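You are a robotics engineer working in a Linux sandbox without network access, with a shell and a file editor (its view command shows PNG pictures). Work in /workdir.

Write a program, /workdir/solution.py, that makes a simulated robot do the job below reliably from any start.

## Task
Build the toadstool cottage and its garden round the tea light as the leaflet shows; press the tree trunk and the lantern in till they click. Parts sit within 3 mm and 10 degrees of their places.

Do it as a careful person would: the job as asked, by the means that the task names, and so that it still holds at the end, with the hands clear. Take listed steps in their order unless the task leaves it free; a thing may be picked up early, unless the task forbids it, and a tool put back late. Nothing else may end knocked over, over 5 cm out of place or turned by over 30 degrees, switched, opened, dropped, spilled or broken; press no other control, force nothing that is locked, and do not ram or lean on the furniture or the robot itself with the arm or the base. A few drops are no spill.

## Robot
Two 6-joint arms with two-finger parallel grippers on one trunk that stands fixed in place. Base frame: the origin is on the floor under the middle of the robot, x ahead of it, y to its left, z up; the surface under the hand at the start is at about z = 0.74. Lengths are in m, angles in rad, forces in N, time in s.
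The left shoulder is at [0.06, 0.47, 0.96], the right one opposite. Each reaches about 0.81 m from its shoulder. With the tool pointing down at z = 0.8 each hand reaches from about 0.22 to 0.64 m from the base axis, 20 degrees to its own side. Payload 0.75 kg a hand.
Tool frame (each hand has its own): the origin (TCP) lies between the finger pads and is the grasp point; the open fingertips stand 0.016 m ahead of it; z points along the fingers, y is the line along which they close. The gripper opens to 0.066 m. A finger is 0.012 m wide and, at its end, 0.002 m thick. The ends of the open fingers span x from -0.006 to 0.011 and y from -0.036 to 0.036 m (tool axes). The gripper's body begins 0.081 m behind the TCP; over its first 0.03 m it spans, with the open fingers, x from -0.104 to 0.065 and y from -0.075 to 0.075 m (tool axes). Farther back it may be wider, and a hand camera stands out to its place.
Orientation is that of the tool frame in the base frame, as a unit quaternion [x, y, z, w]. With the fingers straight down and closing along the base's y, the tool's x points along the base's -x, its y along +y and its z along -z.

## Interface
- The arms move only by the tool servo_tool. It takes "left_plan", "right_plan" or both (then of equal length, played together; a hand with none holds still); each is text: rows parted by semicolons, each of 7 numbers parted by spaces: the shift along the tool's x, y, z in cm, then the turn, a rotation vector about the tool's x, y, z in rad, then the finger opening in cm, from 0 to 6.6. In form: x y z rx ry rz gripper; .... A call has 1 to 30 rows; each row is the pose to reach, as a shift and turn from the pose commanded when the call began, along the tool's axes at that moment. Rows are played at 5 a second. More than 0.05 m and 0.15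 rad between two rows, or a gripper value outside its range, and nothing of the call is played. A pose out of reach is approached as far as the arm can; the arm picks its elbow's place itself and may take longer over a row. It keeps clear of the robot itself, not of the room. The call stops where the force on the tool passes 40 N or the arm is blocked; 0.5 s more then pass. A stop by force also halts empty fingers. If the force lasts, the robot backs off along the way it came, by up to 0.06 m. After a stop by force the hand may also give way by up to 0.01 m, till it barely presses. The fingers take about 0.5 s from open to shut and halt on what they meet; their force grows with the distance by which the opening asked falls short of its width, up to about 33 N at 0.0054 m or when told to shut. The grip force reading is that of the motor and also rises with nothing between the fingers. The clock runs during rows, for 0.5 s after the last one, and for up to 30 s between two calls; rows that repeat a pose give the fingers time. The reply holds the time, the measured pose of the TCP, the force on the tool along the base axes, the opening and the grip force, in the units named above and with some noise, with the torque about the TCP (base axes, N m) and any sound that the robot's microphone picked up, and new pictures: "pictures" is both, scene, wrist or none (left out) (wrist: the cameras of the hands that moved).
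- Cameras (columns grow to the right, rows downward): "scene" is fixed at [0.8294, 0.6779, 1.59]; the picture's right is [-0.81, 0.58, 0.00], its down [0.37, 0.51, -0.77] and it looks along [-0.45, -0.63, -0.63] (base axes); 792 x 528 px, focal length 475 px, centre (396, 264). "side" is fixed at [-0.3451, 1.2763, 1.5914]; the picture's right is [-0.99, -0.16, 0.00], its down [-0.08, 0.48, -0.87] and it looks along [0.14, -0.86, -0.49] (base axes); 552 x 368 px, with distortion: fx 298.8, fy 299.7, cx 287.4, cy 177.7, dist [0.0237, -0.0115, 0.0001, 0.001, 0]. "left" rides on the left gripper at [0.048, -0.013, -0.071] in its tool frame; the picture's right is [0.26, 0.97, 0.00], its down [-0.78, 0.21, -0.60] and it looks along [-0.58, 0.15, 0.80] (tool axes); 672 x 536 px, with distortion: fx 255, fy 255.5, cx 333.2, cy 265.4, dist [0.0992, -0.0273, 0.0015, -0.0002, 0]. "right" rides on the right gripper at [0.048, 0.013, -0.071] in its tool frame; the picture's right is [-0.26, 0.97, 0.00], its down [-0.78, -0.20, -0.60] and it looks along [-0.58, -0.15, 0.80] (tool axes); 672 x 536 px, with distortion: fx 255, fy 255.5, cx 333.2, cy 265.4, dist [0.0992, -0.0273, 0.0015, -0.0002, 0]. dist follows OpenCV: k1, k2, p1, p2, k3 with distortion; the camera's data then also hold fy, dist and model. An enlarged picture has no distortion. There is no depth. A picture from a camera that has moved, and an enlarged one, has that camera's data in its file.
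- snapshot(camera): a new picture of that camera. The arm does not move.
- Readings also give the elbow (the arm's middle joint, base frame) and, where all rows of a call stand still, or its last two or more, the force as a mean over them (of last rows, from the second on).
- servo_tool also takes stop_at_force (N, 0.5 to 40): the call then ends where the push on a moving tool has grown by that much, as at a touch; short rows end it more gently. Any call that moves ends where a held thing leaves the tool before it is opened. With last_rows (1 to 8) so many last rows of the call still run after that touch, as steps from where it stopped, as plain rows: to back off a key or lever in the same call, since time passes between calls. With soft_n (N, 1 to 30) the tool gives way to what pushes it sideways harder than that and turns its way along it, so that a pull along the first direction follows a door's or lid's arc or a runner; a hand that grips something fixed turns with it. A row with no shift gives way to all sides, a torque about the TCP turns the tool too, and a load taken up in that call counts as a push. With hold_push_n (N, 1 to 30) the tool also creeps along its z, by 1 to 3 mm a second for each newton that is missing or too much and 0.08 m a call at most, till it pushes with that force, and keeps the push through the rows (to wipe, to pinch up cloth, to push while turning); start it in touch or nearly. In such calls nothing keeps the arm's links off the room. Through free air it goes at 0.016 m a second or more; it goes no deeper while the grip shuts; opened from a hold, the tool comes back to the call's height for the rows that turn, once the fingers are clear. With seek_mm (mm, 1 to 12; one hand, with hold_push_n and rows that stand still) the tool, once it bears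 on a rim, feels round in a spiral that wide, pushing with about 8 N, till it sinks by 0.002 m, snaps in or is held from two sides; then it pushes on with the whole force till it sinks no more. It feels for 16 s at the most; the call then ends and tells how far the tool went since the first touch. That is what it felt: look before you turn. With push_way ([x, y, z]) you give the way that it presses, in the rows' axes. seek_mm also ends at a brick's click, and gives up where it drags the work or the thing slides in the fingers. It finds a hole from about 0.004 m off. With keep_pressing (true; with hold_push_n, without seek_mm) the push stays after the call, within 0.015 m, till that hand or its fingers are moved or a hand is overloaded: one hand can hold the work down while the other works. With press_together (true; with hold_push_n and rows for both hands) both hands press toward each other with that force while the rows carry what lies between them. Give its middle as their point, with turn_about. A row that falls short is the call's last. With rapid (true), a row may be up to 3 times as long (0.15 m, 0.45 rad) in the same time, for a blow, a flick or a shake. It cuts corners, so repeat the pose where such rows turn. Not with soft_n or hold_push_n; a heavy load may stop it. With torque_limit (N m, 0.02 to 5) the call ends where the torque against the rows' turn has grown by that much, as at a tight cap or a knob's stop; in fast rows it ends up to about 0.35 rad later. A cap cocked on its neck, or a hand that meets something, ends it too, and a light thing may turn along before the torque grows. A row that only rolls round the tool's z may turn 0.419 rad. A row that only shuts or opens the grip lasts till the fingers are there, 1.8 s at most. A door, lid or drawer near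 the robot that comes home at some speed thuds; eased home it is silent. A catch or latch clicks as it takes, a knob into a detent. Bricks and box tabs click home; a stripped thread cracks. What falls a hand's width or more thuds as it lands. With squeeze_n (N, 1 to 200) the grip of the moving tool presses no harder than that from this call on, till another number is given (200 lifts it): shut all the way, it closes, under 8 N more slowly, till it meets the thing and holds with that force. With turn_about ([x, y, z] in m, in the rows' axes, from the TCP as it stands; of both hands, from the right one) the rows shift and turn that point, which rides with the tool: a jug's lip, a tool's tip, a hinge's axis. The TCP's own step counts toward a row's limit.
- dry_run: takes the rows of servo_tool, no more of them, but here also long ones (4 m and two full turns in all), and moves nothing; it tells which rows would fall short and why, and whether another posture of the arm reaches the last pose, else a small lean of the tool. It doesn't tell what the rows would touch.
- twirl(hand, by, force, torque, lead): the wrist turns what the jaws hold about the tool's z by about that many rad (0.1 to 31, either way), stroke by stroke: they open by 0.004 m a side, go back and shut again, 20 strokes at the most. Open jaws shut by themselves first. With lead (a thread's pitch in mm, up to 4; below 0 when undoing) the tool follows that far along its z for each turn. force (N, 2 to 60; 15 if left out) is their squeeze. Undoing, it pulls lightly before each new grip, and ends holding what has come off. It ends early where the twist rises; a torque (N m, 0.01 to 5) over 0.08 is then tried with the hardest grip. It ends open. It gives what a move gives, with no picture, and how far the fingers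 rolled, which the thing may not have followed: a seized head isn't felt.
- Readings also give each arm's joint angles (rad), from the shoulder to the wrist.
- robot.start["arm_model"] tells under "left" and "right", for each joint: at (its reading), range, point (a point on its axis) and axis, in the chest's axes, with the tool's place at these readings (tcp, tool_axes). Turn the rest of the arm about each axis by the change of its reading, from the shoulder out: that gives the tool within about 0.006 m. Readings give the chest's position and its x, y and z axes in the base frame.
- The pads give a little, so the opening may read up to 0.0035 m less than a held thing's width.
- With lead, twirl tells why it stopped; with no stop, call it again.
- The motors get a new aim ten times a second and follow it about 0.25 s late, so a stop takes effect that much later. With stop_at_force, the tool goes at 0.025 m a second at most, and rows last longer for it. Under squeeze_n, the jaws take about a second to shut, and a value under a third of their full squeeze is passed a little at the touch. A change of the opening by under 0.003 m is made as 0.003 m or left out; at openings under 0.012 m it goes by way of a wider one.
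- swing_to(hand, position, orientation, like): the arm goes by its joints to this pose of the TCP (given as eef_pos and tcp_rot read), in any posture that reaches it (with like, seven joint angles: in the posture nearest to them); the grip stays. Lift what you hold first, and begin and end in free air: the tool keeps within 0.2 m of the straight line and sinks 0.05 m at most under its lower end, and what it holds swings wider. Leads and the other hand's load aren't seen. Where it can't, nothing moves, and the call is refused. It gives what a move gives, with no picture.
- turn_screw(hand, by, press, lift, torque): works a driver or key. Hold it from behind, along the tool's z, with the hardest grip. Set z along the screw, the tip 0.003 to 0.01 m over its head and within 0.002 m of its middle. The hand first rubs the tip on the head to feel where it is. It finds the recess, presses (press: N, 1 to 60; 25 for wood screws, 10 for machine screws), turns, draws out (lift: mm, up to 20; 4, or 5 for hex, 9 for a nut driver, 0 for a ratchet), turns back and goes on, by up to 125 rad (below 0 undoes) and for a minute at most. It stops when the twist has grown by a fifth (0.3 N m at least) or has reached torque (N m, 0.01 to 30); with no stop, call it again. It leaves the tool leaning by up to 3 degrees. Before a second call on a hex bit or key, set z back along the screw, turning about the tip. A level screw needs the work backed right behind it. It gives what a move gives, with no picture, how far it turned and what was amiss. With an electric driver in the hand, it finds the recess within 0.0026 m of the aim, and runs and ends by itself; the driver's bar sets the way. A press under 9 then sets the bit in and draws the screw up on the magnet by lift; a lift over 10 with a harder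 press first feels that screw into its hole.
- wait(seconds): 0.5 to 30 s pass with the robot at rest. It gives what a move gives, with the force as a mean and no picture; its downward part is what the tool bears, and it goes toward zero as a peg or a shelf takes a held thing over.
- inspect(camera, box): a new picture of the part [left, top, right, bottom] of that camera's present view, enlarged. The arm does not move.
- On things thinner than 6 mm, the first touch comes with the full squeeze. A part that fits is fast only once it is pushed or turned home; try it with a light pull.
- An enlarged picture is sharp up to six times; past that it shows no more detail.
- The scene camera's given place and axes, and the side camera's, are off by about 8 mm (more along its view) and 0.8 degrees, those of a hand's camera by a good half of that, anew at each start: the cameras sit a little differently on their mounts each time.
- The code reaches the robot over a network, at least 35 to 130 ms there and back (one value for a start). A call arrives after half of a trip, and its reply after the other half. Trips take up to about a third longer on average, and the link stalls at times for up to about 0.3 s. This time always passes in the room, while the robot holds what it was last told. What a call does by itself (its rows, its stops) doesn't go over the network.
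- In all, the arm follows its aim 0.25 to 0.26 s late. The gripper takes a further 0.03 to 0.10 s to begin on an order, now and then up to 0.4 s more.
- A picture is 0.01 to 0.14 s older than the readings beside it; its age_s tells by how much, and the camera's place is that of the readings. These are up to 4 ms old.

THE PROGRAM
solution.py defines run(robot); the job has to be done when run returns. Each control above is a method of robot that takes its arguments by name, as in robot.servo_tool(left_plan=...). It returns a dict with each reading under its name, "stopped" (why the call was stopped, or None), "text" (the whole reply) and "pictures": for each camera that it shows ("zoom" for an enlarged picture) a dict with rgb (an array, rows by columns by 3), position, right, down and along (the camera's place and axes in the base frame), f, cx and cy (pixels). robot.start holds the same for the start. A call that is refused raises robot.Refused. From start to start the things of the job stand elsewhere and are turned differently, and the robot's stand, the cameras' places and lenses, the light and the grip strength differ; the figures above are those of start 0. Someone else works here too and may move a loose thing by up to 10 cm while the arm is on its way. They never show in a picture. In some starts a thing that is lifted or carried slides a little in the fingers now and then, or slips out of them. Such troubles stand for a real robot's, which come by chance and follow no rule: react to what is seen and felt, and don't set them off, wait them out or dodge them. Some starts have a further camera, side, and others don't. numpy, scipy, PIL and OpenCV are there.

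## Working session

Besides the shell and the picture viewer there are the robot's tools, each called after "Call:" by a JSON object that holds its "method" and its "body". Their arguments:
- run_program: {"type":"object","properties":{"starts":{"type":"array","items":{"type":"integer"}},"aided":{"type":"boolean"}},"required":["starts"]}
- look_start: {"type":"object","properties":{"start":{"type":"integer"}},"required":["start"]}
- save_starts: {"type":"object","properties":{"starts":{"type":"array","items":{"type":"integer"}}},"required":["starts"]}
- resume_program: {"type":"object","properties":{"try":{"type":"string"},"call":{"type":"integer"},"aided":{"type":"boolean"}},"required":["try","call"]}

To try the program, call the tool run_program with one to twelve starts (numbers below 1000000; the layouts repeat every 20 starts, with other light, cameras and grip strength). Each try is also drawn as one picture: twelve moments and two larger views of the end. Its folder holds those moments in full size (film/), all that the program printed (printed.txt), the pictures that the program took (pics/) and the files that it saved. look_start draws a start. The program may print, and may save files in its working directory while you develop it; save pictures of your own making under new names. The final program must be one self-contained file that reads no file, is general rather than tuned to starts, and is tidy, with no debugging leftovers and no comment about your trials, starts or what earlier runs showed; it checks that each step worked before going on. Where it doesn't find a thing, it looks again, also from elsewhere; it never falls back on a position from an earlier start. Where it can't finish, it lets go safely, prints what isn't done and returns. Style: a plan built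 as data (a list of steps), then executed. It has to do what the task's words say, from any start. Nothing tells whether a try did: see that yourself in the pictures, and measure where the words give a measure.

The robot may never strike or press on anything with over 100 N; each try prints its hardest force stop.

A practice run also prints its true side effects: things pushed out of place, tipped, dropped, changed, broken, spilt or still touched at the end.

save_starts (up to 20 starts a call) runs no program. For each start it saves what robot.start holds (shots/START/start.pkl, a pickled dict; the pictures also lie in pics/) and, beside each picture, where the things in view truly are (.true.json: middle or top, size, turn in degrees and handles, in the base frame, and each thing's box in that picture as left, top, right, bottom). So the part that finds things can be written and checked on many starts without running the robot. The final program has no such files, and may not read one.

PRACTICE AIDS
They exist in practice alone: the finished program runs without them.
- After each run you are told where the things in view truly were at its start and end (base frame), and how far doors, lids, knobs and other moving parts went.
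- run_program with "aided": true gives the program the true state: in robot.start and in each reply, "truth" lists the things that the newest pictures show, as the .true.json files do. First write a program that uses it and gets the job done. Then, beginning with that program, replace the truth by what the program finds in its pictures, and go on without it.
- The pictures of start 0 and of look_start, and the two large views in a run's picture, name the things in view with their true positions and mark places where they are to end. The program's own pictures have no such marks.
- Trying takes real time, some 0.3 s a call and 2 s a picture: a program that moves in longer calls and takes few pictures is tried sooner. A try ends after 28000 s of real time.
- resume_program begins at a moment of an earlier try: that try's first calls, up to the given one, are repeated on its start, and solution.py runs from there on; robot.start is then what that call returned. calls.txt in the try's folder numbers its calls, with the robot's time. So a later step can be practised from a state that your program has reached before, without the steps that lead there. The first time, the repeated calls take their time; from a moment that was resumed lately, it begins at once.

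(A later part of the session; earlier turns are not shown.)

```bash
cd /workdir && cat src/d_parts.py src/e_fit.py src/f_kinematics.py src/g_hand.py
```

```text
# ---------------------------------------------------------------- the kit, in millimetres from the middle of each foot

LAWN_TOP = 20.0
PLINTH = np.array([12.0, 24.0])
TREE_HOLE, LANTERN_HOLE = (20.0, -54.0), (-26.0, -62.0)
FENCE_PLACES = [((-34.0, 62.0), -28 * DEG), ((-42.0, -18.0), 0.0)]
SPOT_LEAN = 28 * DEG


def ring_of(piece, count):
    return [piece.moved(rot_z(2 * np.pi * k / count)) for k in range(count)]


def hole(radius, x, y, z):
    return disc("hole", radius).moved(p=(x, y, z))


def base_shape():
    fence_holes = [np.r_[place, 0] + rot_z(yaw) @ [0, y, 0] for place, yaw in FENCE_PLACES for y in (-14, 14)]
    stones = [(-27, 24, 0.0), (-38, 22, 0.31), (-49, 25, -0.16)]
    return Shape([lathe("brown", [(61, 0, 0), (61, 8.6, 1)], 35, 64), lathe("lawn", [(58, 8, 0), (58, LAWN_TOP, 3.9)], 35, 64),
                  block("stone", (*(PLINTH - 20.3), 17), (*(PLINTH + 20.3), 26), 2)]
                 + [hole(2.32, x, y, 19.2) for x, y, _ in fence_holes]
                 + [hole(2.82, *place, 19.2) for place in (TREE_HOLE, LANTERN_HOLE)]
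                 + [mark("stone", circle(24) * (4.1, 6.8)).moved(rot_z(yaw), (x, y, 20.4)) for x, y, yaw in stones])


def light_shape():
    return Shape([lathe("white", [(15, 0, 0.3), (15, 16.4, 0.7)]),
                  lathe("flame", [(2.14, 16.4, 0), (3.9, 22, 0), (2.85, 26.6, 0), (0.68, 31.1, 0)], count=16)])


def wall_shape():
    """The door's slot faces -x, the windows' slots face along y."""
    def side(slot, sill):
        return [block("cream", (21, -28.1, 0), (28.1, 28.1, sill), 1.5),
                block("cream", (21, slot, 0), (28.1, 28.1, 50), 1.5), block("cream", (21, -slot, 0), (28.1, -28.1, 50), 1.5)]
    sides = [side(0, 50)[:1], side(10, 22), side(11.1, 6.4), side(10, 22)]
    return Shape([piece.moved(rot_z(k * 90 * DEG)) for k, pieces in enumerate(sides) for piece in pieces])


def panel(colour, half_width, core, height):
    """Two faces, square to x, with a groove between them for the wall."""
    face = block(colour, (4.05, -half_width, 0), (7, half_width, height), 1.1)
    return ring_of(face, 2) + [block(colour, (-4.5, -core, 0), (4.5, core, height), 0.4)]


def on_face(piece, y, z):
    return piece.moved(rot_y(90 * DEG) @ rot_z(90 * DEG), (7.3, y, z))


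def door_shape():
    return Shape(panel("brown", 14, 10.4, 35.5) + [on_face(disc("yellow", 4.3), 0, 27.4), on_face(disc("yellow", 2.4), 9, 14.7)])


def window_shape():
    panes = [block("yellow", (x * 6.5, y, z - 3.2), (x * 7.35, y * 9, z + 3.2)) for x in (-1, 1) for y in (-1, 1) for z in (6.05, 14.5)]
    return Shape(panel("blue", 13, 9.4, 20.5) + panes)


def roof_shape():
    profile = [(45.4, 0), (46.1, 2.5), (45.45, 7), (43, 13), (38.1, 19), (31.5, 24), (23.4, 28), (7, 31)]
    return Shape([lathe("red", [(r, z, 0) for r, z in profile], count=56), lathe("brown", [(7.5, 30, 0), (7.5, 50, 0.8)], count=24)]
                 + ring_of(disc("hole", 2.4).moved(rot_y(SPOT_LEAN), (26.5, 0, 25.6)), 4))


def peg(colour, radius, length):
    return lathe(colour, [(radius - 0.9, 0, 0), (radius, 1.3, 0), (radius, length, 0)], count=16)


def spot_shape():
    return Shape([peg("wood", 1.96, 12), lathe("white", [(8.3, 11.75, 1.76), (8.3, 20.1, 2.98)], count=32)])


def trunk_shape():
    return Shape([peg("wood", 2.5, 11.5), lathe("brown", [(7.7, 11, 0.5), (6.7, 30.9, 0.5)], count=24),
                  lathe("wood", [(2, 30, 0), (2, 71.5, 0), (1.06, 72.8, 0)], count=16)])


def tier_shape(colour, skirt, cone, lobe, bore):
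    """skirt: radius and height of the solid foot; lobe: how far the nine lobes reach, their radius and height."""
    reach, radius, height = lobe
    lobes = ring_of(lathe(colour, [(radius, 0, 1), (radius, height, 2.5)], count=16).moved(p=(reach - radius, 0, 0)), 9)
    pieces = [lathe(colour, [(skirt[0], 0, 1), (*skirt, 2)], count=27), lathe(colour, [(r, z, 0) for r, z in cone], count=27)]
    return Shape(pieces + lobes + ([hole(2.6, 0, 0, cone[-1][1] - 0.4)] if bore else []))


def fence_shape():
    """It runs along y."""
    posts = [block("white", (-3.57, y - 4.36, 9.3), (3.57, y + 4.36, 36.2), 2.7) for y in (-14, 0, 14)]
    rails = [block("white", (-2, -19.95, z - 2.24), (2, 19.95, z + 2.24), 1) for z in (17.3, 27.4)]
    return Shape(posts + rails + [peg("wood", 1.96, 10).moved(p=(0, y, 0)) for y in (-14, 14)])


def lantern_shape():
    return Shape([peg("wood", 2.5, 11.5), lathe("iron", [(6.07, 11.15, 0.5), (6.07, 16.3, 1.5)], count=24),
                  lathe("iron", [(3.2, 16, 0), (3.2, 38.5, 0)], count=16),
                  lathe("yellow", [(6.36, 38.1, 0.5), (6.97, 51.4, 0)], count=24),
                  lathe("iron", [(8.6, 51.4, 0.3), (2.6, 57.2, 0)], count=24)])


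@dataclass
class Kind:
    shape: Shape
    paint: str              # by which it is looked for
    count: int
    turns: int              # how often it repeats itself round its z axis
    rests: list             # those of its own directions that may point down when it lies about
    grips: list = ()        # the point between the fingertips, the axis they close along, its width, a cost
    mistakes: list = ()     # turns about its z axis, in degrees, after which it looks much the same

    @property
    def layovers(self):
        """The ways in which it may be put down: things on pegs lie, the others stand."""
        return [rest for rest in self.rests if rest[0]][-1:] if "wood" in self.shape.colours else [FOOT]

    def nearest(self, goal, T):
        """Of the poses that look like the goal, the one that is nearest to T."""
        M = goal[:3, :3].T @ T[:3, :3]
        yaw, period = np.arctan2(M[1, 0] - M[0, 1], M[0, 0] + M[1, 1]), 2 * np.pi / self.turns
        return goal @ pose(rot_z(yaw if self.turns == ROUND else np.round(yaw / period) * period))

    @cached_property
    def painted(self):
        return Shape([piece for piece in self.shape.pieces if piece.colour == self.paint])


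ROUND = 36
FOOT, HEAD, FACE, BACK, EDGE, OTHER_EDGE = (0, 0, -1), (0, 0, 1), (1, 0, 0), (-1, 0, 0), (0, 1, 0), (0, -1, 0)


def across(*levels, period=10, cost=0.0):
    """Grips across the axis of a round thing, each given by its height and the width there."""
    return [((0, 0, z), rot_z(a * DEG)[:, 1], width, cost) for z, width in levels for a in range(0, period, 10)]


def panel_grips(height, aside, width):
    return ([((0, y, height - 4), FACE, 14, abs(y) * 0.03) for y in (-aside, 0, aside)]
            + [((0, 0, z), EDGE, width, 1.5) for z in (height - 4, height / 2)])


WALL_GRIPS = ([((0, 0, 14), EDGE, 56.2, 0.0)]
              + [((x, 0, z), EDGE, 56.2, 0.3) for x in (-18, 18) for z in (24, 42)]
              + [((0, y, z), FACE, 56.2, 0.3) for y in (-19, 19) for z in (24, 42)] + [((24.55, 0, 44), FACE, 7.1, 1.0)])
FENCE_GRIPS = ([((0, y, 31.5), FACE, 7.1, abs(y) * 0.02) for y in (-14, 0, 14)]
               + [((x, 0, 28), EDGE, 39.9, 0.5 + abs(x) * 0.2) for x in (-2.5, 0, 2.5)])
LANTERN_GRIPS = across((16, 12.1), (24, 6.4), (46, 13.6), (53, 17)) + [((0, 0, 28.6), axis, 57.2, 1.5) for axis in (HEAD, FOOT)]
SPOT_GRIPS = across((17, 16.6)) + across((14, 16.6), cost=0.5) + across((6, 3.9), cost=1.5)

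KINDS = {
    "base": Kind(base_shape(), "lawn", 1, 1, [FOOT], mistakes=(180,)),
    "roof": Kind(roof_shape(), "red", 1, 4, [FOOT], across((45, 15), period=90)),
    "rack": Kind(Shape([block("rack", (-16, -93.2, 0), (16, 93.2, 14), 1)]), "rack", 2, 2, [FOOT]),
    "block": Kind(Shape([block("rack", (-17, -17.5, 0), (17, 17.5, 14), 1)]), "rack", 1, 4, [FOOT]),
    "wall": Kind(wall_shape(), "cream", 1, 1, [FOOT, FACE, BACK, EDGE, OTHER_EDGE], WALL_GRIPS, (90, 180, 270)),
    "tea light": Kind(light_shape(), "flame", 1, ROUND, [FOOT, FACE], across((13, 30), (9, 30))),
    "large tier": Kind(tier_shape("dark green", (22, 8.3), [(20.4, 7), (12, 14.5), (4, 15.7)], (23.4, 8.5, 8.6), True),
                       "dark green", 1, 9, [FOOT, (0.4, 0, 1)], across((6.5, 46), period=40)),
    "medium tier": Kind(tier_shape("green", (17.1, 8.2), [(15.9, 7), (7.8, 13.6), (3.8, 15)], (18.3, 5.8, 8.6), True),
                        "green", 1, 9, [FOOT, (0.5, 0, 1)], across((6.5, 36), period=40)),
    "small tier": Kind(tier_shape("light green", (12.1, 7.8), [(11.2, 7), (3.35, 23.3), (2, 24.3)], (13.3, 3.6, 8.6), False),
                       "light green", 1, 9, [FOOT, (1, 0, 0.55)], across((6.5, 26.5), period=40)),
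    "window": Kind(window_shape(), "blue", 2, 2, [FOOT, FACE, EDGE], panel_grips(20.5, 6, 26)),
    "door": Kind(door_shape(), "brown", 1, 1, [FOOT, BACK, FACE, EDGE, OTHER_EDGE], panel_grips(35.5, 7, 28), (180,)),
    "lantern": Kind(lantern_shape(), "yellow", 1, ROUND, [(1, 0, -0.063), FOOT], LANTERN_GRIPS),
    "trunk": Kind(trunk_shape(), "brown", 1, ROUND, [FOOT, FACE], across((28, 13.8), (22, 14.4))),
    "fence": Kind(fence_shape(), "white", 2, 2, [FOOT, FACE], FENCE_GRIPS),
    "spot": Kind(spot_shape(), "white", 4, ROUND, [FOOT, HEAD, FACE, (1, 0, -0.55)], SPOT_GRIPS),
}

# ---------------------------------------------------------------- colours

MAT_COLOUR = np.array([138.0, 145.0, 155.0])
# least and most log brightness, log(red / green), log(green / blue), spread of these two
PAINTS = {
    "mat": (4.3, 5.5, -0.04, -0.055, 0.022), "table": (4.8, 5.55, 0.039, 0.141, 0.016),
    "white": (4.5, 5.8, 0.0, 0.0, 0.02), "stone": (4.5, 5.5, 0.02, 0.05, 0.02), "cream": (4.0, 5.8, 0.074, 0.115, 0.03),
    "dark": (0.0, 4.25, 0.0, 0.0, 0.06), "hole": (0.0, 4.1, 0.0, 0.15, 0.5), "iron": (0.0, 4.5, -0.005, -0.06, 0.06),
    "lawn": (4.3, 5.4, -0.284, 0.42, 0.05), "dark green": (3.7, 5.0, -0.525, 0.298, 0.06),
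    "green": (3.7, 5.1, -0.505, 0.365, 0.06), "light green": (3.7, 5.1, -0.45, 0.418, 0.06),
    "blue": (3.4, 5.5, -0.295, -0.235, 0.06), "red": (3.9, 5.1, 0.845, 0.055, 0.12),
    "flame": (4.3, 5.3, 0.27, 0.63, 0.09), "yellow": (4.2, 5.45, 0.12, 0.63, 0.09),
    "brown": (3.3, 4.95, 0.3, 0.2, 0.06), "wood": (3.9, 5.4, 0.16, 0.26, 0.06), "rack": (4.2, 5.4, 0.215, 0.27, 0.05),
}
TINTS = [(-0.12, 0.19), (0.25, 0.02)]       # the most that the lawn and the roof throw on things near them


def tones(colours):
    logs = np.log(np.maximum(colours, 0) + np.float32(12))
    return logs.mean(-1), logs[..., 0] - logs[..., 1], logs[..., 1] - logs[..., 2]


def unlikeness(tone, paint, tints=()):
    """How far these tones lie from the paint, in standard deviations, when light with these tints may fall on it."""
    light, warm, green = tone
    least, most, warm0, green0, spread = paint
    warm, green = warm - warm0, green - green0
    apart = plain = warm ** 2 + green ** 2
    for a, b in tints:
        along, full = warm * a + green * b, a * a + b * b
        share = np.clip(along / full, 0, 1)
        apart = np.minimum(apart, plain - 0.94 * share * (2 * along - share * full))
    outside = np.maximum(np.maximum(least - light, light - most), 0) / 0.08
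    return np.sqrt(apart / (spread ** 2 + (1.6 * np.exp(-light)) ** 2) + outside ** 2)


# ---------------------------------------------------------------- fitting shapes to pictures

@dataclass
class Edges:
    """The outline points of a body that a view can show, and the edges found near them."""
    points: np.ndarray
    outward: np.ndarray
    offset: np.ndarray      # of the edge from the point, along outward
    quality: np.ndarray     # from 0 to 1
    pixel: np.ndarray       # the size of a pixel there
    owner: np.ndarray

    @property
    def support(self):
        return self.quality / (1 + (self.offset / np.hypot(0.35 * MM, 0.7 * self.pixel)) ** 4)


def visible_outline(view, body, others, spacing):
    """The points of the body's outline that the view shows, their outward normals and their pieces, or None."""
    seen = inverse(view.T) @ body.T
    if apply(seen, body.shape.centre)[2] < 0.02:
        return None
    points, outward, owner = body.shape.outline(seen, spacing / view.focal[0])
    points, outward = apply(body.T, points), outward @ body.T[:3, :3].T
    clear = view.shows(view.project(points), 6) & ((points - view.eye) @ view.T[:3, 2] > 0.02)
    for other in [*others, *view.screens]:
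        if other is not body and clear.any():
            clear[clear] = ~other.hides(view.eye, points[clear])
    return (points[clear], outward[clear], owner[clear]) if clear.sum() >= 4 else None


def find_edges(view, body, reach, others=(), spacing=5):
    outline = visible_outline(view, body, others, spacing)
    if outline is None:
        return None
    points, outward, owner = outline
    pixels = view.project(points)
    along = unit(view.project(points + np.cross(outward, unit(points - view.eye)) * MM) - pixels)
    across = np.c_[along[:, 1], -along[:, 0]]
    gain = np.sum(across * (view.project(points + outward * MM) - pixels), 1) / MM
    across, gain = across * np.sign(gain)[:, None], np.maximum(np.abs(gain), 1)
    span = max(reach * np.median(gain), 2.5)
    step = max(span / 12, 0.7)
    places = np.arange(-int(span / step) - 6, int(span / step) + 7) * step
    lines = pixels[:, None] + across[:, None] * places[:, None]
    profile = sum(view.colours(lines + along[:, None] * k * max(step, 1.5), step) for k in (-1, 0, 1)) / 3
    tone = tones(profile)
    colours = body.shape.colours[owner]
    apart = unlikeness(tone, np.array([PAINTS[c] for c in colours]).T[..., None], view.tints)
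    count = len(places) - 10
    inner = sum(apart[:, k:k + count] for k in (1, 2, 3)) / 3
    outer = sum(apart[:, k:k + count] for k in (7, 8, 9)) / 3
    change = (profile[:, 6:-4] - profile[:, 4:-6])
    change = norm(change - 0.5 * change.mean(2, keepdims=True))
    contrast = change / (np.exp(tone[0][:, 5:-5]) + 40)
    peak = (change[:, 1:-1] > change[:, :-2]) & (change[:, 1:-1] >= change[:, 2:])
    painted = (0.5 + 0.5 * np.clip((outer - inner) / (1.0 + 0.5 * inner), -0.9, 1)) / (1 + (inner / 5) ** 4)
    quality = (painted * contrast ** 2 / (contrast ** 2 + 0.015 ** 2))[:, 1:-1] * peak
    rank = quality * (contrast[:, 1:-1] + 0.02) ** 0.3 / (1 + (places[6:-6] / span) ** 2)
    i, k = np.arange(len(points)), rank.argmax(1)
    a, b, c = change[i, k], change[i, k + 1], change[i, k + 2]
    offset = places[k + 6] + step * np.clip(0.5 * (a - c) / np.minimum(a - 2 * b + c, -1e-6), -1, 1)
    middle = len(places) // 2
    in_view = np.isin(colours, ("dark", "iron", "hole")) | (unlikeness([t[:, middle - 3] for t in tone], PAINTS["dark"]) > 1.7) | (quality[i, k] > 0.3)
    return Edges(*(v[in_view] for v in (points, outward, offset / gain, quality[i, k], 1 / gain, owner)))


def edge_equations(edges, origin, reach):
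    """Information and gradient for a step of the body about the origin."""
    noise = np.hypot(0.1 * MM, 0.35 * edges.pixel)
    weight = 0.2 * edges.quality / noise ** 2 / (1 + edges.offset ** 2 / (4 * noise ** 2 + (0.4 * reach) ** 2)) ** 2
    J = np.c_[np.cross(edges.points - origin, edges.outward), edges.outward]
    return J.T @ (J * weight[:, None]), J.T @ (weight * edges.offset)


@dataclass
class Fit:
    T: np.ndarray
    information: np.ndarray
    score: float            # the share of the outline that the pictures confirm
    count: int              # the number of outline points in view


def score(fit):
    return fit.score


def evidence(fit):
    return (fit.score - 0.3) * fit.count


def fit_body(shape, T, views, prior, reaches=(4, 2, 1, 0.6), others=(), expected=None, spacing=5):
    """Moves the shape from T till its outlines match the views; prior holds it to the expected pose."""
    expected = T if expected is None else expected
    information, found = prior, []
    for reach in np.multiply(reaches, MM):
        body = Body(shape, T)
        found = [e for e in (find_edges(view, body, reach, others, spacing) for view in views) if e is not None]
        for shrink in (1.5, 1, 0.6):
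            information, gradient = prior.copy(), prior @ difference(expected, T)
            for edges in found:
                more, pull = edge_equations(edges, T[:3, 3], reach * shrink)
                information, gradient = information + more, gradient + pull
            step = np.linalg.solve(information, gradient)
            for edges in found:
                edges.offset = edges.offset - np.sum((np.cross(step[:3], edges.points - T[:3, 3]) + step[3:]) * edges.outward, 1)
            T = nudged(T, step)
    count = sum(len(edges.points) for edges in found)
    return Fit(T, information, sum(edges.support.sum() for edges in found) / (count + 3), count)

# ---------------------------------------------------------------- kinematics
# An arm's six angles: waist, shoulder, elbow, forearm roll, wrist pitch, wrist roll.

UPPER_ARM, FOREARM, HAND = np.array([0.0595, 0.0, 0.3]), 0.3, 0.1998
LOWEST = np.array([-3.054, -1.815, 0.035, -3.054, -1.833, -3.054])
HIGHEST = np.array([3.054, 1.222, 3.107, 3.054, 2.199, 3.054])
READING_NOISE = np.array([0.3, 0.3, 0.3, 0.5, 0.5, 1.0]) * 0.001


def spin(axis, angles):
    """Rotations about y (axis 1) or z (axis 2) for an array of angles."""
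    i, j = (2, 0) if axis == 1 else (0, 1)
    R = np.zeros(np.shape(angles) + (3, 3))
    R[..., axis, axis] = 1
    R[..., i, i] = R[..., j, j] = np.cos(angles)
    R[..., j, i] = np.sin(angles)
    R[..., i, j] = -R[..., j, i]
    return R


def chain(angles):
    """The tool's pose from the shoulder, and each joint's axis and a point on it."""
    frames, R = [], np.eye(3)
    for k, axis in enumerate((2, 1, 1, 2, 1, 2)):
        R = R @ spin(axis, angles[..., k])
        frames.append(R)
    elbow = frames[1] @ UPPER_ARM
    wrist = elbow + FOREARM * frames[2][..., 2]
    T = np.zeros(angles.shape[:-1] + (4, 4))
    T[..., :3, :3], T[..., :3, 3], T[..., 3, 3] = R, wrist + HAND * R[..., 2], 1
    axes = np.stack([frame[..., axis] for frame, axis in zip(frames, (2, 1, 1, 2, 1, 2))], -2)
    return T, axes, np.stack([0 * elbow, 0 * elbow, elbow, wrist, wrist, wrist], -2)


def forward(angles):
    return chain(angles)[0]


def backward(T):
    """The angles that give the tool this pose from the shoulder, elbow up; nan where it is out of reach."""
    wrist = T[..., :3, 3] - HAND * T[..., :3, 2]
    upper, crook = norm(UPPER_ARM), np.arctan2(UPPER_ARM[0], UPPER_ARM[2])
    cosine = (norm(wrist) ** 2 - upper ** 2 - FOREARM ** 2) / (2 * upper * FOREARM)
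    bend = np.arccos(np.where(np.abs(cosine) <= 1, cosine, np.nan))
    waist = np.arctan2(wrist[..., 1], wrist[..., 0])
    shoulder = (np.arctan2(norm(wrist[..., :2]), wrist[..., 2]) - crook
                - np.arctan2(FOREARM * np.sin(bend), upper + FOREARM * np.cos(bend)))
    M = np.swapaxes(spin(2, waist) @ spin(1, shoulder + bend + crook), -1, -2) @ T[..., :3, :3]
    return np.stack([waist, shoulder, bend + crook, np.arctan2(M[..., 1, 2], M[..., 0, 2]),
                     np.arccos(np.clip(M[..., 2, 2], -1, 1)), np.arctan2(M[..., 2, 1], -M[..., 2, 0])], -1)


def levers(angles):
    """The lever of the hand's weight about each joint."""
    T, axes, points = chain(angles)
    weight = T[..., :3, 3] - 0.1 * T[..., :3, 2]
    return -np.cross(axes, weight[..., None, :] - points)[..., 2]


def differences(T, T0):
    turns = T[..., :3, :3] @ np.swapaxes(T0[..., :3, :3], -1, -2)
    vectors = Rotation.from_matrix(turns.reshape(-1, 3, 3)).as_rotvec().reshape(turns.shape[:-1])
    return np.concatenate([vectors, T[..., :3, 3] - T0[..., :3, 3]], -1)


@dataclass
class Sighting:
    """A camera's pose as the grid gave it, with the arm's readings."""
    angles: np.ndarray
    T: np.ndarray
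    information: np.ndarray
    placed: bool = False    # whether it is known in which cell of the grid it lies


class Calibration:
    """Learns from located pictures where an arm's tool and camera truly are at given readings.

    Parameters: steps of the shoulder's pose and of the camera's mount, offsets of the joints, their sag under weight.
    """
    DOUBT = np.r_[0.02, 0.02, 0.06, 0.02, 0.02, 0.02, [0.008] * 3, 0.005, 0.005, 0.008, 1e-4, [0.05] * 5, [0.01] * 4]

    def __init__(self, shoulder, mount):
        self.given = pose(p=shoulder), mount
        self.values = np.zeros(len(self.DOUBT))
        self.covariance = np.diag(self.DOUBT ** 2)
        self.samples = []

    @property
    def shoulder(self):
        return nudged(self.given[0], self.values[:6])

    @property
    def mount(self):
        return nudged(self.given[1], self.values[6:12])

    @staticmethod
    def slack(values, angles):
        return values[12:18] + np.r_[0, values[18:] * (1, 1, 3, 3), 0] * levers(angles)

    def tool(self, angles, values=None):
        values = self.values if values is None else values
        return nudged(self.given[0], values[:6]) @ forward(angles + self.slack(values, angles))

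    def camera(self, angles, values=None):
        values = self.values if values is None else values
        return self.tool(angles, values) @ nudged(self.given[1], values[6:12])

    def angles(self, tool):
        """The readings at which the tool has this pose in the world."""
        true = backward(inverse(self.shoulder) @ tool)
        return true - self.slack(self.values, true - self.slack(self.values, true))

    def slopes(self, angles):
        """The camera's poses and their derivatives by the parameters and by the readings."""
        T, h = self.camera(angles), 1e-5
        by_values = [self.camera(angles, self.values + step) for step in h * np.eye(len(self.values))]
        by_angles = [self.camera(angles + step) for step in h * np.eye(6)]
        J = np.moveaxis(differences(np.array(by_values + by_angles), T), 0, -1) / h
        return T, J[..., :-6], J[..., -6:]

    @staticmethod
    def scatter(by_angles):
        return READING_NOISE ** 2 * by_angles @ np.swapaxes(by_angles, -1, -2) + np.linalg.inv(certainty(0.0007, 0.15 * MM))

    def expect(self, angles):
        """The camera's pose at these readings and its covariance."""
        T, by_values, by_angles = self.slopes(angles)
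        return T, by_values @ self.covariance @ by_values.T + self.scatter(by_angles)

    def cells(self, angles, T, information):
        """The whole cells that a pose found from the grid has to be shifted by, or None if that can't be told yet."""
        expected, covariance = self.expect(angles)
        miss, covariance = difference(T, expected), covariance + np.linalg.inv(information + certainty(1.0, 1.0))
        sure, flat = [0, 1, 2, 5], [3, 4]
        gain = covariance[np.ix_(flat, sure)] @ np.linalg.inv(covariance[np.ix_(sure, sure)])
        doubt = np.sqrt(np.diag(covariance[np.ix_(flat, flat)] - gain @ covariance[np.ix_(sure, flat)]))
        shift = (gain @ miss[sure] - miss[flat]) / CELL
        first = not any(sample.placed for sample in self.samples)
        if first or (doubt.max() < 1.3 * MM and np.abs(shift - np.round(shift)).max() < 0.35):
            return np.r_[np.round(shift) * CELL, 0]
        return None

    def learn(self, sample):
        """Takes in a picture, and places it and earlier ones on the grid as soon as their cells are certain."""
        self.samples = [s for s in self.samples if np.abs(s.angles - sample.angles).max() > 0.05][-120:] + [sample]
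        for waiting in [s for s in self.samples if not s.placed][::-1][:6]:
            shift = self.cells(waiting.angles, waiting.T, waiting.information)
            if shift is not None:
                waiting.T, waiting.placed = shifted(waiting.T, shift), True
            if shift is not None or waiting is sample:
                self.solve()

    def shift(self, cells):
        """Counts the grid's cells from another origin."""
        self.given = shifted(self.given[0], cells), self.given[1]
        for sample in self.samples:
            sample.T = shifted(sample.T, cells)

    def solve(self):
        angles, seen = np.array([s.angles for s in self.samples]), np.array([s.T for s in self.samples])
        covariances = np.array([np.linalg.inv(s.information + certainty(1.0, 1.0))
                                + np.diag([0, 0, 0, 1.0, 1.0, 0]) * (not s.placed) for s in self.samples])
        for _ in range(3 if len(angles) < 12 else 1):
            T, J, by_angles = self.slopes(angles)
            miss = differences(seen, T)[..., None]
            weights = np.linalg.inv(covariances + self.scatter(by_angles))
            if len(angles) >= 12:
                weights /= np.maximum(np.swapaxes(miss, 1, 2) @ weights @ miss / 25, 1)
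            weighted = np.swapaxes(J, 1, 2) @ weights
            self.covariance = np.linalg.inv((weighted @ J).sum(0) + np.diag(self.DOUBT ** -2))
            self.values = self.values + self.covariance @ ((weighted @ miss).sum(0)[:, 0] - self.values / self.DOUBT ** 2)


# ---------------------------------------------------------------- the hand, in millimetres along the tool's axes

def slabs(*levels):
    """A convex piece through rectangles (z, least x, most x, least y, most y)."""
    return solid("dark", [(x, y, z) for z, x0, x1, y0, y1 in levels for x in (x0, x1) for y in (y0, y1)])


KNUCKLE = (-30, -19.3, 17.6, 4.67, 22.1)
FINGER = Shape([slabs((16.3, -1.75, 8.3, 0, 1.4), KNUCKLE), slabs(KNUCKLE, (-50, -31, 28, 5, 29), (-81, -22, 22, 0, 30))])
PALM = Shape([slabs((-81, -22, 22, -75, 75), (-111, -22, 22, -75, 75)), slabs((-81, -104, -60, -24, 24), (-130, -104, 0, -24, 24)),
              slabs((-67, 52, 58, -26, 26), (-81, 36, 66, -26, 26), (-111, 0, 60, -26, 26)),
              slabs((-100, -32, 32, -38, 38), (-235, -32, 32, -38, 38))])
PAD = np.array([3.3, 0.0, 14.3]) * MM       # the point between the fingertips that grips
WIDE_OPEN = 66 * MM


def fingers(T, opening):
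    shut = 1 - opening / WIDE_OPEN
    place = pose(p=(0, opening / 2, shut * (1.44 - 2.8 * shut) * MM))
    return [Body(FINGER, T @ place), Body(FINGER, T @ np.diag([1.0, -1.0, 1.0, 1.0]) @ place)]


def hand(T, opening):
    return [*fingers(T, opening), Body(PALM, T)]
```

```bash
cd /workdir && cat src/h_arm.py src/i_world.py
```

```text
# ---------------------------------------------------------------- an arm and its camera

SHOULDER_HEIGHT, MAT_HEIGHT = 0.96, 0.749           # above the floor; the mat's only roughly
ROW_SHIFT, ROW_TURN, MOST_ROWS = 0.04, 0.13, 30
REST = np.array([0.0, -0.3, 1.85, 0.0, 1.4, 0.0])
STIFFNESS = np.array([165.0, 335.0, 335.0, 60.0, 125.0, 60.0])      # of the joints, in N m per rad
STAND_EDGE = 0.128, -0.105      # x and z of the stand's upper front edge from a shoulder, with a margin
PALM_OUTLINE = np.vstack([PALM.points, np.random.default_rng(0).permutation(PALM.wire)[:40]])
FOREARM_SHAPE = Shape([lathe("dark", [(38, -30, 0), (38, 300, 0)], count=8)])


class Mishap(Exception):
    """Something has not gone as planned."""


class NoWay(Mishap):
    """An arm can't get to a place, and hasn't moved."""


def sag(angles):
    """How far the joints would hang below their aims without friction."""
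    return np.array([0, 0.041, 0.027, 0.15, 0.07, 0]) * levers(angles)


def friction(angles):
    """How far a moving joint trails its aim."""
    return np.array([0.0024, 0, 0.007, 0.0028, 0.0035, 0.0035]) + np.array([0, 0.028, 0, 0, 0, 0]) * levers(angles)


def clears_stand(angles):
    """Whether the hand keeps off the robot's own stand."""
    T = forward(angles)
    x, z = (T[..., k, :3] @ PALM_OUTLINE.T + T[..., k, 3:] for k in (0, 2))
    return ((x > STAND_EDGE[0]) | (z > STAND_EDGE[1])).all(-1)


def leaning(azimuth, tilt, roll=0.0):
    """The tool's axes when it points down, leaning toward the azimuth, with its camera behind at no roll."""
    return spin(2, azimuth) @ spin(1, -np.asarray(tilt)) @ np.diag([-1.0, 1.0, -1.0]) @ spin(2, roll)


def sideways(shift, axis):
    return shift - axis * (shift @ axis)


def damped(shift, axis):
    """A correction that takes small misses for what they mostly are: the motors' chance."""
    aside = sideways(shift, axis)
    return shift - np.clip(0.35 * aside, -0.3 * MM, 0.3 * MM) - axis * np.clip(0.6 * shift @ axis, -1.2 * MM, 1.2 * MM)


def rows_between(angles):
    """How many rows each step from one set of angles to the next takes."""
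    steps = differences(forward(angles[1:]), forward(angles[:-1]))
    return np.maximum(norm(steps[:, :3]) / ROW_TURN, norm(steps[:, 3:]) / ROW_SHIFT)


def eased(path):
    """Rows of angles along a polygon of angles, speeding up and slowing down gently."""
    if len(path) < 2:
        return []
    fine = np.vstack([path[0], *(np.linspace(a, b, 12)[1:] for a, b in zip(path, path[1:]))])
    length = np.r_[0, np.cumsum(rows_between(fine) + 1e-9)]
    count = int(np.ceil(length[-1])) + 2
    speeds = np.minimum(np.minimum(np.arange(1, count + 1), np.arange(count, 0, -1)), 3)
    while length[-1] * speeds.max() / speeds.sum() > 1:
        speeds = np.insert(speeds, len(speeds) // 2, speeds.max())
    stations = np.cumsum(speeds) / speeds.sum() * length[-1]
    return np.array([np.interp(stations, length, column) for column in fine.T]).T


class Arm:
    def __init__(self, robot, side):
        self.robot, self.side = robot, side
        self.sign = 1 if side == "right" else -1
        self.socket = np.array([0.06, -0.47 * self.sign, SHOULDER_HEIGHT])      # the shoulder as the robot itself reckons
        self.held, self.grip, self.width = None, np.eye(4), 0.0     # the thing in the hand, its pose in the tool's frame
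        self.heard = ""
        self.read(robot.start)
        self.aim, self.aim_known, self.span = self.angles.copy(), False, WIDE_OPEN
        self.pull = np.zeros(6)                                     # how far the aims lead the joints against friction
        self.senses = np.ones(6)                                    # in which the joints turn as the tool comes to its place
        mount = inverse(shifted(forward(self.angles), self.socket)) @ given_pose(robot.start["pictures"][side])
        self.calibration = Calibration(self.socket - MAT_HEIGHT * UP, mount)
        self.mat_colours = []

    def read(self, reply):
        turned = Rotation.from_quat(reply[self.side + "_tcp_rot"]).as_matrix()
        self.angles = backward(pose(turned, reply[self.side + "_eef_pos"] - self.socket))
        self.opening = reply[self.side + "_opening"]
        self.force = np.array(reply.get(self.side + "_mean force", reply[self.side + "_ft_force"]))
        self.torque = np.array(reply[self.side + "_ft_torque"])
        self.reply, self.heard = reply, self.heard + str(reply.get("heard", ""))
        if self.held:
            self.held.T = self.tool @ self.grip

    def order(self, control, **arguments):
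        """Calls one of the robot's moving controls."""
        try:
            self.read(control(**arguments))
        except self.robot.Refused as refusal:
            raise Mishap(f"a move of the {self.side} arm was refused: {refusal}") from refusal
        trouble = self.reply["stopped"] or ("out of reach" in self.reply["text"] and "a pose is out of reach")
        if trouble:
            self.aim, self.aim_known = self.angles - sag(self.angles), False
            raise Mishap(f"the {self.side} arm was stopped: {trouble}")

    @property
    def tool(self):
        return self.calibration.tool(self.angles)

    @property
    def holds(self):
        """Whether the thing that was taken is still between the fingers."""
        return bool(self.held) and self.opening > min(self.width / 2, 5 * MM)

    def bodies(self, angles=None, opening=None):
        """The fingers, the palm and the forearm at these readings."""
        angles = self.angles if angles is None else angles
        _, axes, points = chain(angles)
        forearm = self.calibration.shoulder @ pose(shortest_turn(UP, axes[3]), points[2])
        return [*hand(self.calibration.tool(angles), self.opening if opening is None else opening), Body(FOREARM_SHAPE, forearm)]

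    def swing(self, aim):
        """Goes by the joints to an aim that is given outright, after which the arm's aim is known again."""
        T, a = shifted(forward(aim), self.socket), aim
        self.order(self.robot.swing_to, hand=self.side, position=T[:3, 3].tolist(),
                   orientation=Rotation.from_matrix(T[:3, :3]).as_quat().tolist(),
                   like=[self.sign * a[0], a[1], 0.0, a[2], self.sign * a[3], a[4], self.sign * a[5]])
        self.aim, self.aim_known = np.array(aim), True

    def play(self, aims, span=None, **options):
        """Plays rows of aims, with the fingers asked to this span."""
        aims = np.vstack([self.aim, *aims])
        if np.isnan(aims).any():
            raise Mishap("a pose is out of reach")
        aims = np.vstack([np.linspace(a, b, int(rows / 1.08) + 2)[1:] for a, b, rows in zip(aims, aims[1:], rows_between(aims))])
        self.span = self.span if span is None else span
        for first in range(0, len(aims), MOST_ROWS):
            part, last = aims[first:first + MOST_ROWS], first + MOST_ROWS >= len(aims)
            steps = differences(inverse(forward(self.aim)) @ forward(part), np.eye(4))
            rows = np.c_[steps[:, 3:] * 100, steps[:, :3], np.full(len(part), self.span * 100)]
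            plan = "; ".join(" ".join(f"{v:.5f}" for v in row) for row in rows)
            self.order(self.robot.servo_tool, **{self.side + "_plan": plan}, **options if last else {})
            for aim, limit in zip(part, friction(part)):
                self.aim, self.pull = aim, np.clip(self.pull + aim - self.aim, -limit, limit)

    def glide(self, shifts, point):
        """Aims that shift a point which rides with the tool, while the commanded turn stays as it is."""
        local, lag = apply(inverse(self.tool), point), self.aim - self.angles
        T = np.tile(forward(self.aim), (len(shifts), 1, 1))
        for _ in range(3):
            tools = self.calibration.tool(backward(T) - lag)
            T[:, :3, 3] += (point + shifts - tools[:, :3, :3] @ local - tools[:, :3, 3]) @ self.calibration.shoulder[:3, :3]
        return backward(T)

    def heading(self, angles, shift):
        """How the joints turn from these readings when the tool is shifted."""
        tool = self.calibration.tool(angles)
        return self.calibration.angles(shifted(tool, shift)) - self.calibration.angles(tool)

    def take_up(self, senses):
        """How much farther the aims have to lead if the shoulder is to turn back, with the joints in these senses."""
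        lead = senses * friction(self.aim) - self.pull
        return lead * (abs(lead[1]) > 0.008)

    def approach(self, aim, axis):
        """Rows that come down the axis to an aim from beyond the joints' friction, which then holds them back alike each time."""
        back = -self.senses * np.maximum(np.abs(20 * self.heading(aim, MM * axis)), 2 * friction(aim) + (0.007, 0.016, 0.012, 0, 0, 0))
        wrists = chain(np.array([aim, aim + back]))[2][:, -1]
        shares = [1, 1, 1, 0.75, 0.52, 0.35, 0.22, 0.12, 0.05, 0, 0, 0]
        return backward(np.array([shifted(forward(aim), (wrists[1] - wrists[0]) * share) for share in shares]))

    def descent(self, tool, axis):
        """Rows that bring the tool down the axis to about this pose."""
        angles = self.calibration.angles(tool)
        if np.isnan(angles).any():
            raise NoWay(f"a pose is out of the {self.side} arm's reach")
        self.senses = np.where(self.heading(angles, -MM * axis) < 0, -1, 1)
        return self.approach(angles - sag(angles) + friction(angles) * self.senses, axis)[1:]

    def correct(self, twist, shift, point, axis):
        """Comes down the axis anew, turned about the point and shifted."""
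        if twist.any():
            goal = pose(turn(twist), point + shift) @ shifted(self.tool, -point)
            aim = self.aim + self.calibration.angles(goal) - self.calibration.angles(self.tool)
        else:
            aim = self.glide(shift[None], point)[0]
        self.play(self.approach(aim + self.take_up(self.senses), axis))

    def settle(self, step, point, axis, tolerance):
        """Turns the tool about the point and shifts it by the step, over again till the readings tell that it has arrived."""
        local, goal, twist = apply(inverse(self.tool), point), point + step[3:], step[:3]
        for attempt in range(8):
            self.correct(twist, damped(goal - point, axis), point, axis)
            point, twist = apply(self.tool, local), np.zeros(3)
            if norm(sideways(goal - point, axis)) < tolerance * (1 + 0.08 * attempt) and abs((goal - point) @ axis) < 3 * MM:
                break

    def slide(self, shift, point, pace=2 * MM, **options):
        """Goes straight by the shift."""
        count = int(norm(shift) / pace) + 1
        aims = self.glide(np.outer(np.minimum(np.arange(1, count + 3) / count, 1), shift), point)
        self.play(aims + self.take_up(np.clip((aims[-1] - self.aim) / 0.003, -1, 1)), **options)

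    def press(self, force, point):
        """Loads each joint so that the tool, which is in touch, presses at the point with this force and no other."""
        T, axes, points = chain(self.angles)
        wanted = np.cross(axes, apply(T @ inverse(self.tool), point) - points) @ force
        present = -np.cross(axes, T[:3, 3] - points) @ self.force - axes @ self.torque
        self.play(self.aim + np.outer([0.35, 0.7, 1, 1, 1], 0.85 * (wanted - present) / STIFFNESS))

    def look(self):
        """A picture from the hand, located by the grid as far as that shows."""
        if self.side not in self.reply["pictures"] or self.reply is self.robot.start:
            self.play([self.aim], pictures="wrist")
        picture = self.reply["pictures"].pop(self.side)
        expected, covariance = self.calibration.expect(self.angles)
        view = self.view = View(picture, expected)
        view.angles, view.opening, view.sighting = self.angles, self.opening, None
        doubt = np.sqrt(np.diag(covariance))
        found = fit_grid(view, (3 * doubt[:3].max() + 0.01, 3 * doubt[5] + 2 * MM))
        if found:
            view.sighting = Sighting(self.angles, *found[:2])
            self.calibration.learn(view.sighting)
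            self.mat_colours.append(found[2])
        return self.locate(view)

    def foresee(self, tool):
        """The view, without a picture of its own, that the camera would have with the tool at this pose."""
        view = View(self.robot.start["pictures"][self.side], tool @ self.calibration.mount)
        view.screens = fingers(tool, self.opening)
        return view

    def locate(self, view):
        """Gives the view the pose that the grid and the calibration agree on."""
        view.T, covariance = self.calibration.expect(view.angles)
        if view.sighting and view.sighting.placed:
            information, miss = view.sighting.information, difference(view.sighting.T, view.T)
            view.T = nudged(view.T, np.linalg.solve(np.linalg.inv(covariance) + information, information @ miss))
        if self.mat_colours:
            view.balance = MAT_COLOUR / np.median(self.mat_colours[:20], axis=0)
        view.tool = view.T @ inverse(self.calibration.mount)
        view.screens = fingers(view.tool, view.opening)
        return view

    def enlarge(self, points, border=1.25):
        """An enlarged picture round these points, from where the last picture was taken."""
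        view = self.view
        pixels = view.project(np.reshape(points, (-1, 3)))
        middle, extent = (pixels.min(0) + pixels.max(0)) / 2, np.ptp(pixels, axis=0) * border
        size = view.size * np.clip((extent / view.size).max(), 1 / 6, 1)
        corner = np.clip(middle - size / 2, 0, view.size - size)
        box = np.r_[corner, corner + size].round().astype(int).tolist()
        picture = self.robot.inspect(camera=self.side, box=box)["pictures"]["zoom"]
        close = View(picture, view.T @ inverse(view.given) @ given_pose(picture))
        close.balance, close.screens = view.balance, view.screens
        return close


# ---------------------------------------------------------------- finding things

MAT_SIZE, MAT_THICKNESS = np.array([0.32, 0.68]), 9 * MM
WORKSPACE = np.array([[0.2, -0.52], [0.76, 0.48]])
DOUBTFUL, CONFIRMED, CLEAR = 0.35, 0.5, 0.7     # scores of a fit


class Thing(Body):
    def __init__(self, name, T):
        super().__init__(KINDS[name].shape, T)
        self.name, self.kind = name, KINDS[name]
        self.host = None        # the thing that it has been built into
        self.moves = 0          # how often it has been put down on the mat
        self.views = []         # that have shown it since it last moved

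    def strays(self, goal, angle, distance):
        """Whether it is turned or shifted by more than this from a pose that looks like the goal."""
        goal = self.kind.nearest(goal, self.T)
        return norm(difference(goal, self.T)[:3]) > angle or norm(apply(goal, self.shape.centre) - self.centre) > distance


class Volume:
    """For each cell of a box over the table, the share of the views that show each paint there."""
    STEP = 3 * MM
    PAINTS = sorted({kind.paint for kind in KINDS.values()} | {"mat"})

    def __init__(self, views, bounds, top=0.055):
        xs, ys = (np.arange(low, high, self.STEP) for low, high in np.transpose(bounds))
        self.axes = xs, ys, np.arange(-6 * MM, top, self.STEP)
        votes = np.zeros([len(axis) for axis in self.axes] + [len(self.PAINTS) + 1], np.float32)
        for view in views:
            likeness = self.likeness(view)
            for k, z in enumerate(self.axes[2]):
                pixels = view.level_map(xs, ys, z)
                away = (xs[:, None] - view.eye[0]) ** 2 + (ys - view.eye[1]) ** 2
                i, j = np.nonzero(view.shows(pixels) & (away < min(0.36, 3 * (view.eye[2] - z)) ** 2))
                u, v = (pixels[i, j] / 2 + 0.25).astype(int).T
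                votes[i, j, k] += likeness[v, u]
        votes /= np.maximum(votes[..., -1:] + 0.5, 2.5)
        self.shares = dict(zip(self.PAINTS, np.moveaxis(votes, -1, 0)))

    def likeness(self, view):
        """Per pixel of the halved picture: how like each paint it is and, last, whether it is free of the fingers."""
        tone = tones(cv2.resize(view.rgb, None, fx=0.5, fy=0.5, interpolation=cv2.INTER_AREA) * np.float32(view.balance))
        apart = np.stack([unlikeness(tone, PAINTS[paint]) for paint in self.PAINTS + ["table"]], -1)
        like = np.clip(1 + (apart.min(-1, keepdims=True) - apart) / 2, 0, 1) / (1 + (apart / 3.5) ** 4)
        like[..., :-1] *= np.clip(0.3 + (apart[..., -1:] - apart[..., :-1]) / 1.5, 0, 1)
        like[..., -1] = 1
        for finger in view.screens:
            for piece in finger.shape.pieces:
                corners = cv2.convexHull(np.int32(view.project(apply(finger.T, piece.points * MM)) / 2))
                like[cv2.fillConvexPoly(np.zeros(like.shape[:2], np.uint8), corners, 1) > 0] = 0
        return like

    def point(self, cell):
        return np.array([axis[k] for axis, k in zip(self.axes, cell)])

    def peaks(self, paint, size):
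        """The places where a lump of this paint and size is likeliest, best first."""
        smooth = ndimage.gaussian_filter(self.shares[paint], size / 3.5 / self.STEP, mode="nearest", truncate=2.5)
        width = 2 * int(size.max() / self.STEP) + 5
        smooth -= ndimage.uniform_filter(smooth, (width, width, 1))
        cells = np.argwhere((smooth == ndimage.maximum_filter(smooth, 5)) & (smooth > 0.1))
        return [self.point(cell) for cell in cells[np.argsort(-smooth[tuple(cells.T)])]]

    def best_shift(self, paint, points, shifts):
        """Of these shifts, the one that puts the points most into the paint, and the share that they get."""
        share = self.shares[paint]
        cells = np.round((points + shifts[:, None] - self.point((0, 0, 0))) / self.STEP).astype(int)
        means = share[tuple(np.clip(cells, 0, np.array(share.shape) - 1).T)].mean(0) - 3 * shifts[:, 2] - 0.5 * norm(shifts)
        return shifts[means.argmax()], means.max()

    def erase(self, body, margin=4 * MM, rest=0.0):
        """Fades the paints in and round a body that accounts for them."""
        corners = apply(body.T, body.shape.points)
        window = tuple(slice(*np.searchsorted(axis, (low - margin, high + margin)))
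                       for axis, low, high in zip(self.axes, corners.min(0), corners.max(0)))
        points = np.stack(np.meshgrid(*(axis[part] for axis, part in zip(self.axes, window)), indexing="ij"), -1)
        near = np.array([body.shape.distance(layer.reshape(-1, 3)) < margin for layer in apply(inverse(body.T), points)], bool)
        for share in self.shares.values():
            share[window][near.reshape(points.shape[:3])] *= rest

    def mat(self):
        """The mat's least and greatest corner."""
        shares = ndimage.uniform_filter(self.shares["mat"][..., 2], np.round(MAT_SIZE / self.STEP).astype(int), mode="constant")
        middle = self.point(np.unravel_index(shares.argmax(), shares.shape))
        return np.array([middle - MAT_SIZE / 2, middle + MAT_SIZE / 2])

    def leaflets(self, beyond):
        """Wedges over the large white areas beyond this x, where a leaflet leans away on its stand."""
        white = ndimage.binary_opening((self.shares["white"][..., 0] > 0.4) & (self.axes[0] > beyond)[:, None], np.ones((3, 3)))
        areas, count = ndimage.label(ndimage.binary_dilation(white, iterations=2))
        wedges = []
        for cells in (np.argwhere(white & (areas == k + 1)) for k in range(count)):
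            if np.ptp(cells[:, 1]) * self.STEP > 0.08:
                foot = np.array([[*self.point(cell), -MAT_THICKNESS] for cell in cells[ConvexHull(cells).vertices]])
                corners = np.vstack([foot, *(foot + (0.18, y, z) for y in (-0.12, 0.12) for z in (0, 0.18))])
                wedges.append(Body(Shape([solid("white", corners / MM)]), np.eye(4)))
        return wedges


def best_views(views, point, count, others=()):
    """Those of the views that show the point from near by and from different sides."""
    probes = point + np.array([(0, 0, 0), (1, 0, 1), (-1, 0, 1), (0, 1, 1), (0, -1, 1)]) * 6 * MM

    def clear(view):
        return (view.shows(view.project(point), 10) and (point - view.eye) @ view.T[:3, 2] > 0.03
                and np.any([body.hides(view.eye, probes) for body in [*view.screens, *others]], axis=0).mean() < 0.5)
    left, chosen = [view for view in views if clear(view)], []
    while left and len(chosen) < count:
        left.sort(key=lambda view: norm(view.eye - point) * (1 + sum(
            np.exp(-angle_between(view.eye - point, other.eye - point) / 0.35) for other in chosen)))
        chosen.append(left.pop(0))
    return chosen


class World:
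    """The mat with the leaflets behind it, and the things that have been found."""

    def __init__(self, mat=WORKSPACE, leaflets=()):
        self.mat, self.leaflets, self.things = mat, list(leaflets), []
        corners = np.c_[mat, [-MAT_THICKNESS, 0]]
        self.slab = Body(Shape([block("mat", *((corners - corners.mean(0)) / MM))]), pose(p=corners.mean(0)))

    def named(self, name):
        return [thing for thing in self.things if thing.name == name]

    def move(self, thing, T):
        """Gives a thing a new pose, and takes along what has been built into it."""
        for other in self.things:
            if other.host is thing:
                self.move(other, T @ inverse(thing.T) @ other.T)
        thing.T = T

    def floor(self, points, margin=2 * MM):
        """The height of the mat or the table under each point."""
        over = ((points[..., :2] > self.mat[0] - margin) & (points[..., :2] < self.mat[1] + margin)).all(-1)
        return np.where(over, 0, -MAT_THICKNESS)

    def around(self, point, reach, but=()):
        return [body for body in self.things + self.leaflets
                if body not in but and norm(body.centre - point) < body.shape.radius + reach]

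    def screens(self, point, but=()):
        """What may hide a thing at this point."""
        return self.around(point, 0.12, but) + [self.slab] * bool(self.floor(point, -0.04) < 0)

    def guesses(self, kind, rest, place, volume):
        """Likely poses of a kind that rests in this way with its painted part near the place."""
        painted = kind.painted
        probes = np.random.default_rng(0).permutation(painted.wire)[:120]
        probes = np.clip(probes, painted.low + 2 * MM, painted.high - 2 * MM)
        steps = np.linspace(-1, 1, 11) * max(0.5 * min(painted.radius, 0.06), 6 * MM)
        rises = np.arange(0, max(place[2] + 12 * MM, 10 * MM), 3 * MM)
        shifts = np.array(np.meshgrid(steps, steps, rises)).reshape(3, -1).T
        found = []
        for yaw in np.arange(0, 360 / kind.turns if rest in (FOOT, HEAD) else 360, 15):
            R = rot_z(yaw * DEG) @ shortest_turn(rest, -UP)
            height = self.floor(place, -8 * MM) - (kind.shape.points @ R[2]).min()
            T = pose(R, [*(place - R @ painted.centre)[:2], height])
            shift, _ = volume.best_shift(kind.paint, apply(T, probes), shifts)
            shift, share = volume.best_shift(kind.paint, apply(T, probes), shift + shifts[::len(rises)] / 4)
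            found.append((share, shifted(T, shift)))
        return [T for _, T in sorted(found, key=lambda entry: -entry[0])[:24 if kind.turns == ROUND else 12]]

    def recognise(self, kind, place, volume, views):
        """The best fit of a kind whose painted part lies about at this place."""
        shape, others = kind.shape, self.screens(place)
        views, prior = best_views(views, place, 7, others), certainty(12 * DEG, 6 * MM)
        best, spacing = Fit(np.eye(4), prior, 0.0, 0), 5 + 3 * (shape.radius > 0.04)

        def refined(T):
            return fit_body(shape, T, views, prior, (4, 2.5, 1.5, 0.8), others, spacing=spacing)

        for rest in kind.rests if len(views) > 1 else ():
            rough = [fit_body(shape, T, views[:4], prior, (7, 4, 2), others, spacing=1.5 * spacing)
                     for T in self.guesses(kind, rest, place, volume)]
            best = max([best] + [refined(fit.T) for fit in sorted(rough, key=score)[-3:]], key=score)
            if best.score > 0.65:
                break
        if 0.6 * DOUBTFUL < best.score < 0.62:
            for step in np.random.default_rng(0).normal(size=(12, 6)) * np.repeat([0.12, 3 * MM + 0.03 * shape.radius], 3):
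                best = max(best, refined(nudged(best.T @ pose(p=shape.centre), step) @ pose(p=-shape.centre)), key=score)
        if best.score > DOUBTFUL:
            best = max([best] + [refined(best.T @ pose(rot_z(a * DEG))) for a in kind.mistakes], key=evidence)
        return best

    def find(self, name, count, volume, views):
        """Looks for so many more things of a kind, and takes those that it finds into the world."""
        kind, found = KINDS[name], {}
        size = kind.painted.high - kind.painted.low
        for place in volume.peaks(kind.paint, size)[:count + 3]:
            place[2] = max(place[2], self.floor(place) + 0.35 * size.min())
            if any(body.distance(place[None], 1) < 2 * MM for body in [*self.things, *found]):
                continue
            fit = self.recognise(kind, place, volume, views)
            thing = Thing(name, fit.T)
            rivals = [other for other in found if other.gap(thing, MM) < 0]
            sunk = any(body.distance(apply(fit.T, kind.painted.wire), 1) < -4 * MM for body in self.things)
            if fit.score > max([DOUBTFUL] + [found[other] for other in rivals]) and not sunk:
                found = {other: value for other, value in found.items() if other not in rivals} | {thing: fit.score}
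            if sum(value > CONFIRMED for value in found.values()) >= count:
                break
        things = sorted(found, key=found.get)[::-1][:count]
        self.things = self.things + things
        for thing in things:
            thing.views = best_views(views, thing.centre, 4, self.screens(thing.centre, [thing]))
            volume.erase(thing)
        return things

    def built_on(self, thing):
        """The thing and all that it carries."""
        return [thing] + [part for other in self.things if other.host is thing for part in self.built_on(other)]

    def confirm(self, thing, views):
        """Whether the views show a thing about where it should be, unless it is built in out of sight; it is moved there."""
        others = self.screens(thing.centre, [thing])
        views = best_views(views, thing.centre, 7, [other for other in others if other not in self.built_on(thing)])
        fit = fit_body(thing.shape, thing.T, views, certainty(3 * DEG, 2 * MM), (4, 2.5, 1.5, 0.8), others)
        if fit.score > DOUBTFUL:
            self.move(thing, fit.T)
            thing.views = views[:4]
        return fit.score > DOUBTFUL or (thing.host and fit.count < 60)

    def update(self, volume, views):
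        """Keeps the things that the views show at their places, and looks for all the others."""
        for leaflet in self.leaflets:
            volume.erase(leaflet, 0)
            volume.erase(leaflet, 0.04, 0.5)
        volume.erase(self.slab, -MM)
        for thing in [thing for thing in self.things if not thing.host and not self.confirm(thing, views)]:
            group, kept = self.built_on(thing), self.things
            self.things = [other for other in kept if other not in group]
            if len(group) > 1:
                found = self.find(thing.name, 1, volume, views)
                self.things = kept
                if not found:
                    raise Mishap(f"the {thing.name} has not been found again")
                self.move(thing, found[0].T)
        gone = [thing for thing in self.things if thing.host and not self.confirm(thing, views)]
        self.things = [thing for thing in self.things if thing not in gone]
        for thing in self.things:
            volume.erase(thing)
        for name, kind in KINDS.items():
            if len(self.named(name)) < kind.count:
                self.find(name, kind.count - len(self.named(name)), volume, views)
```

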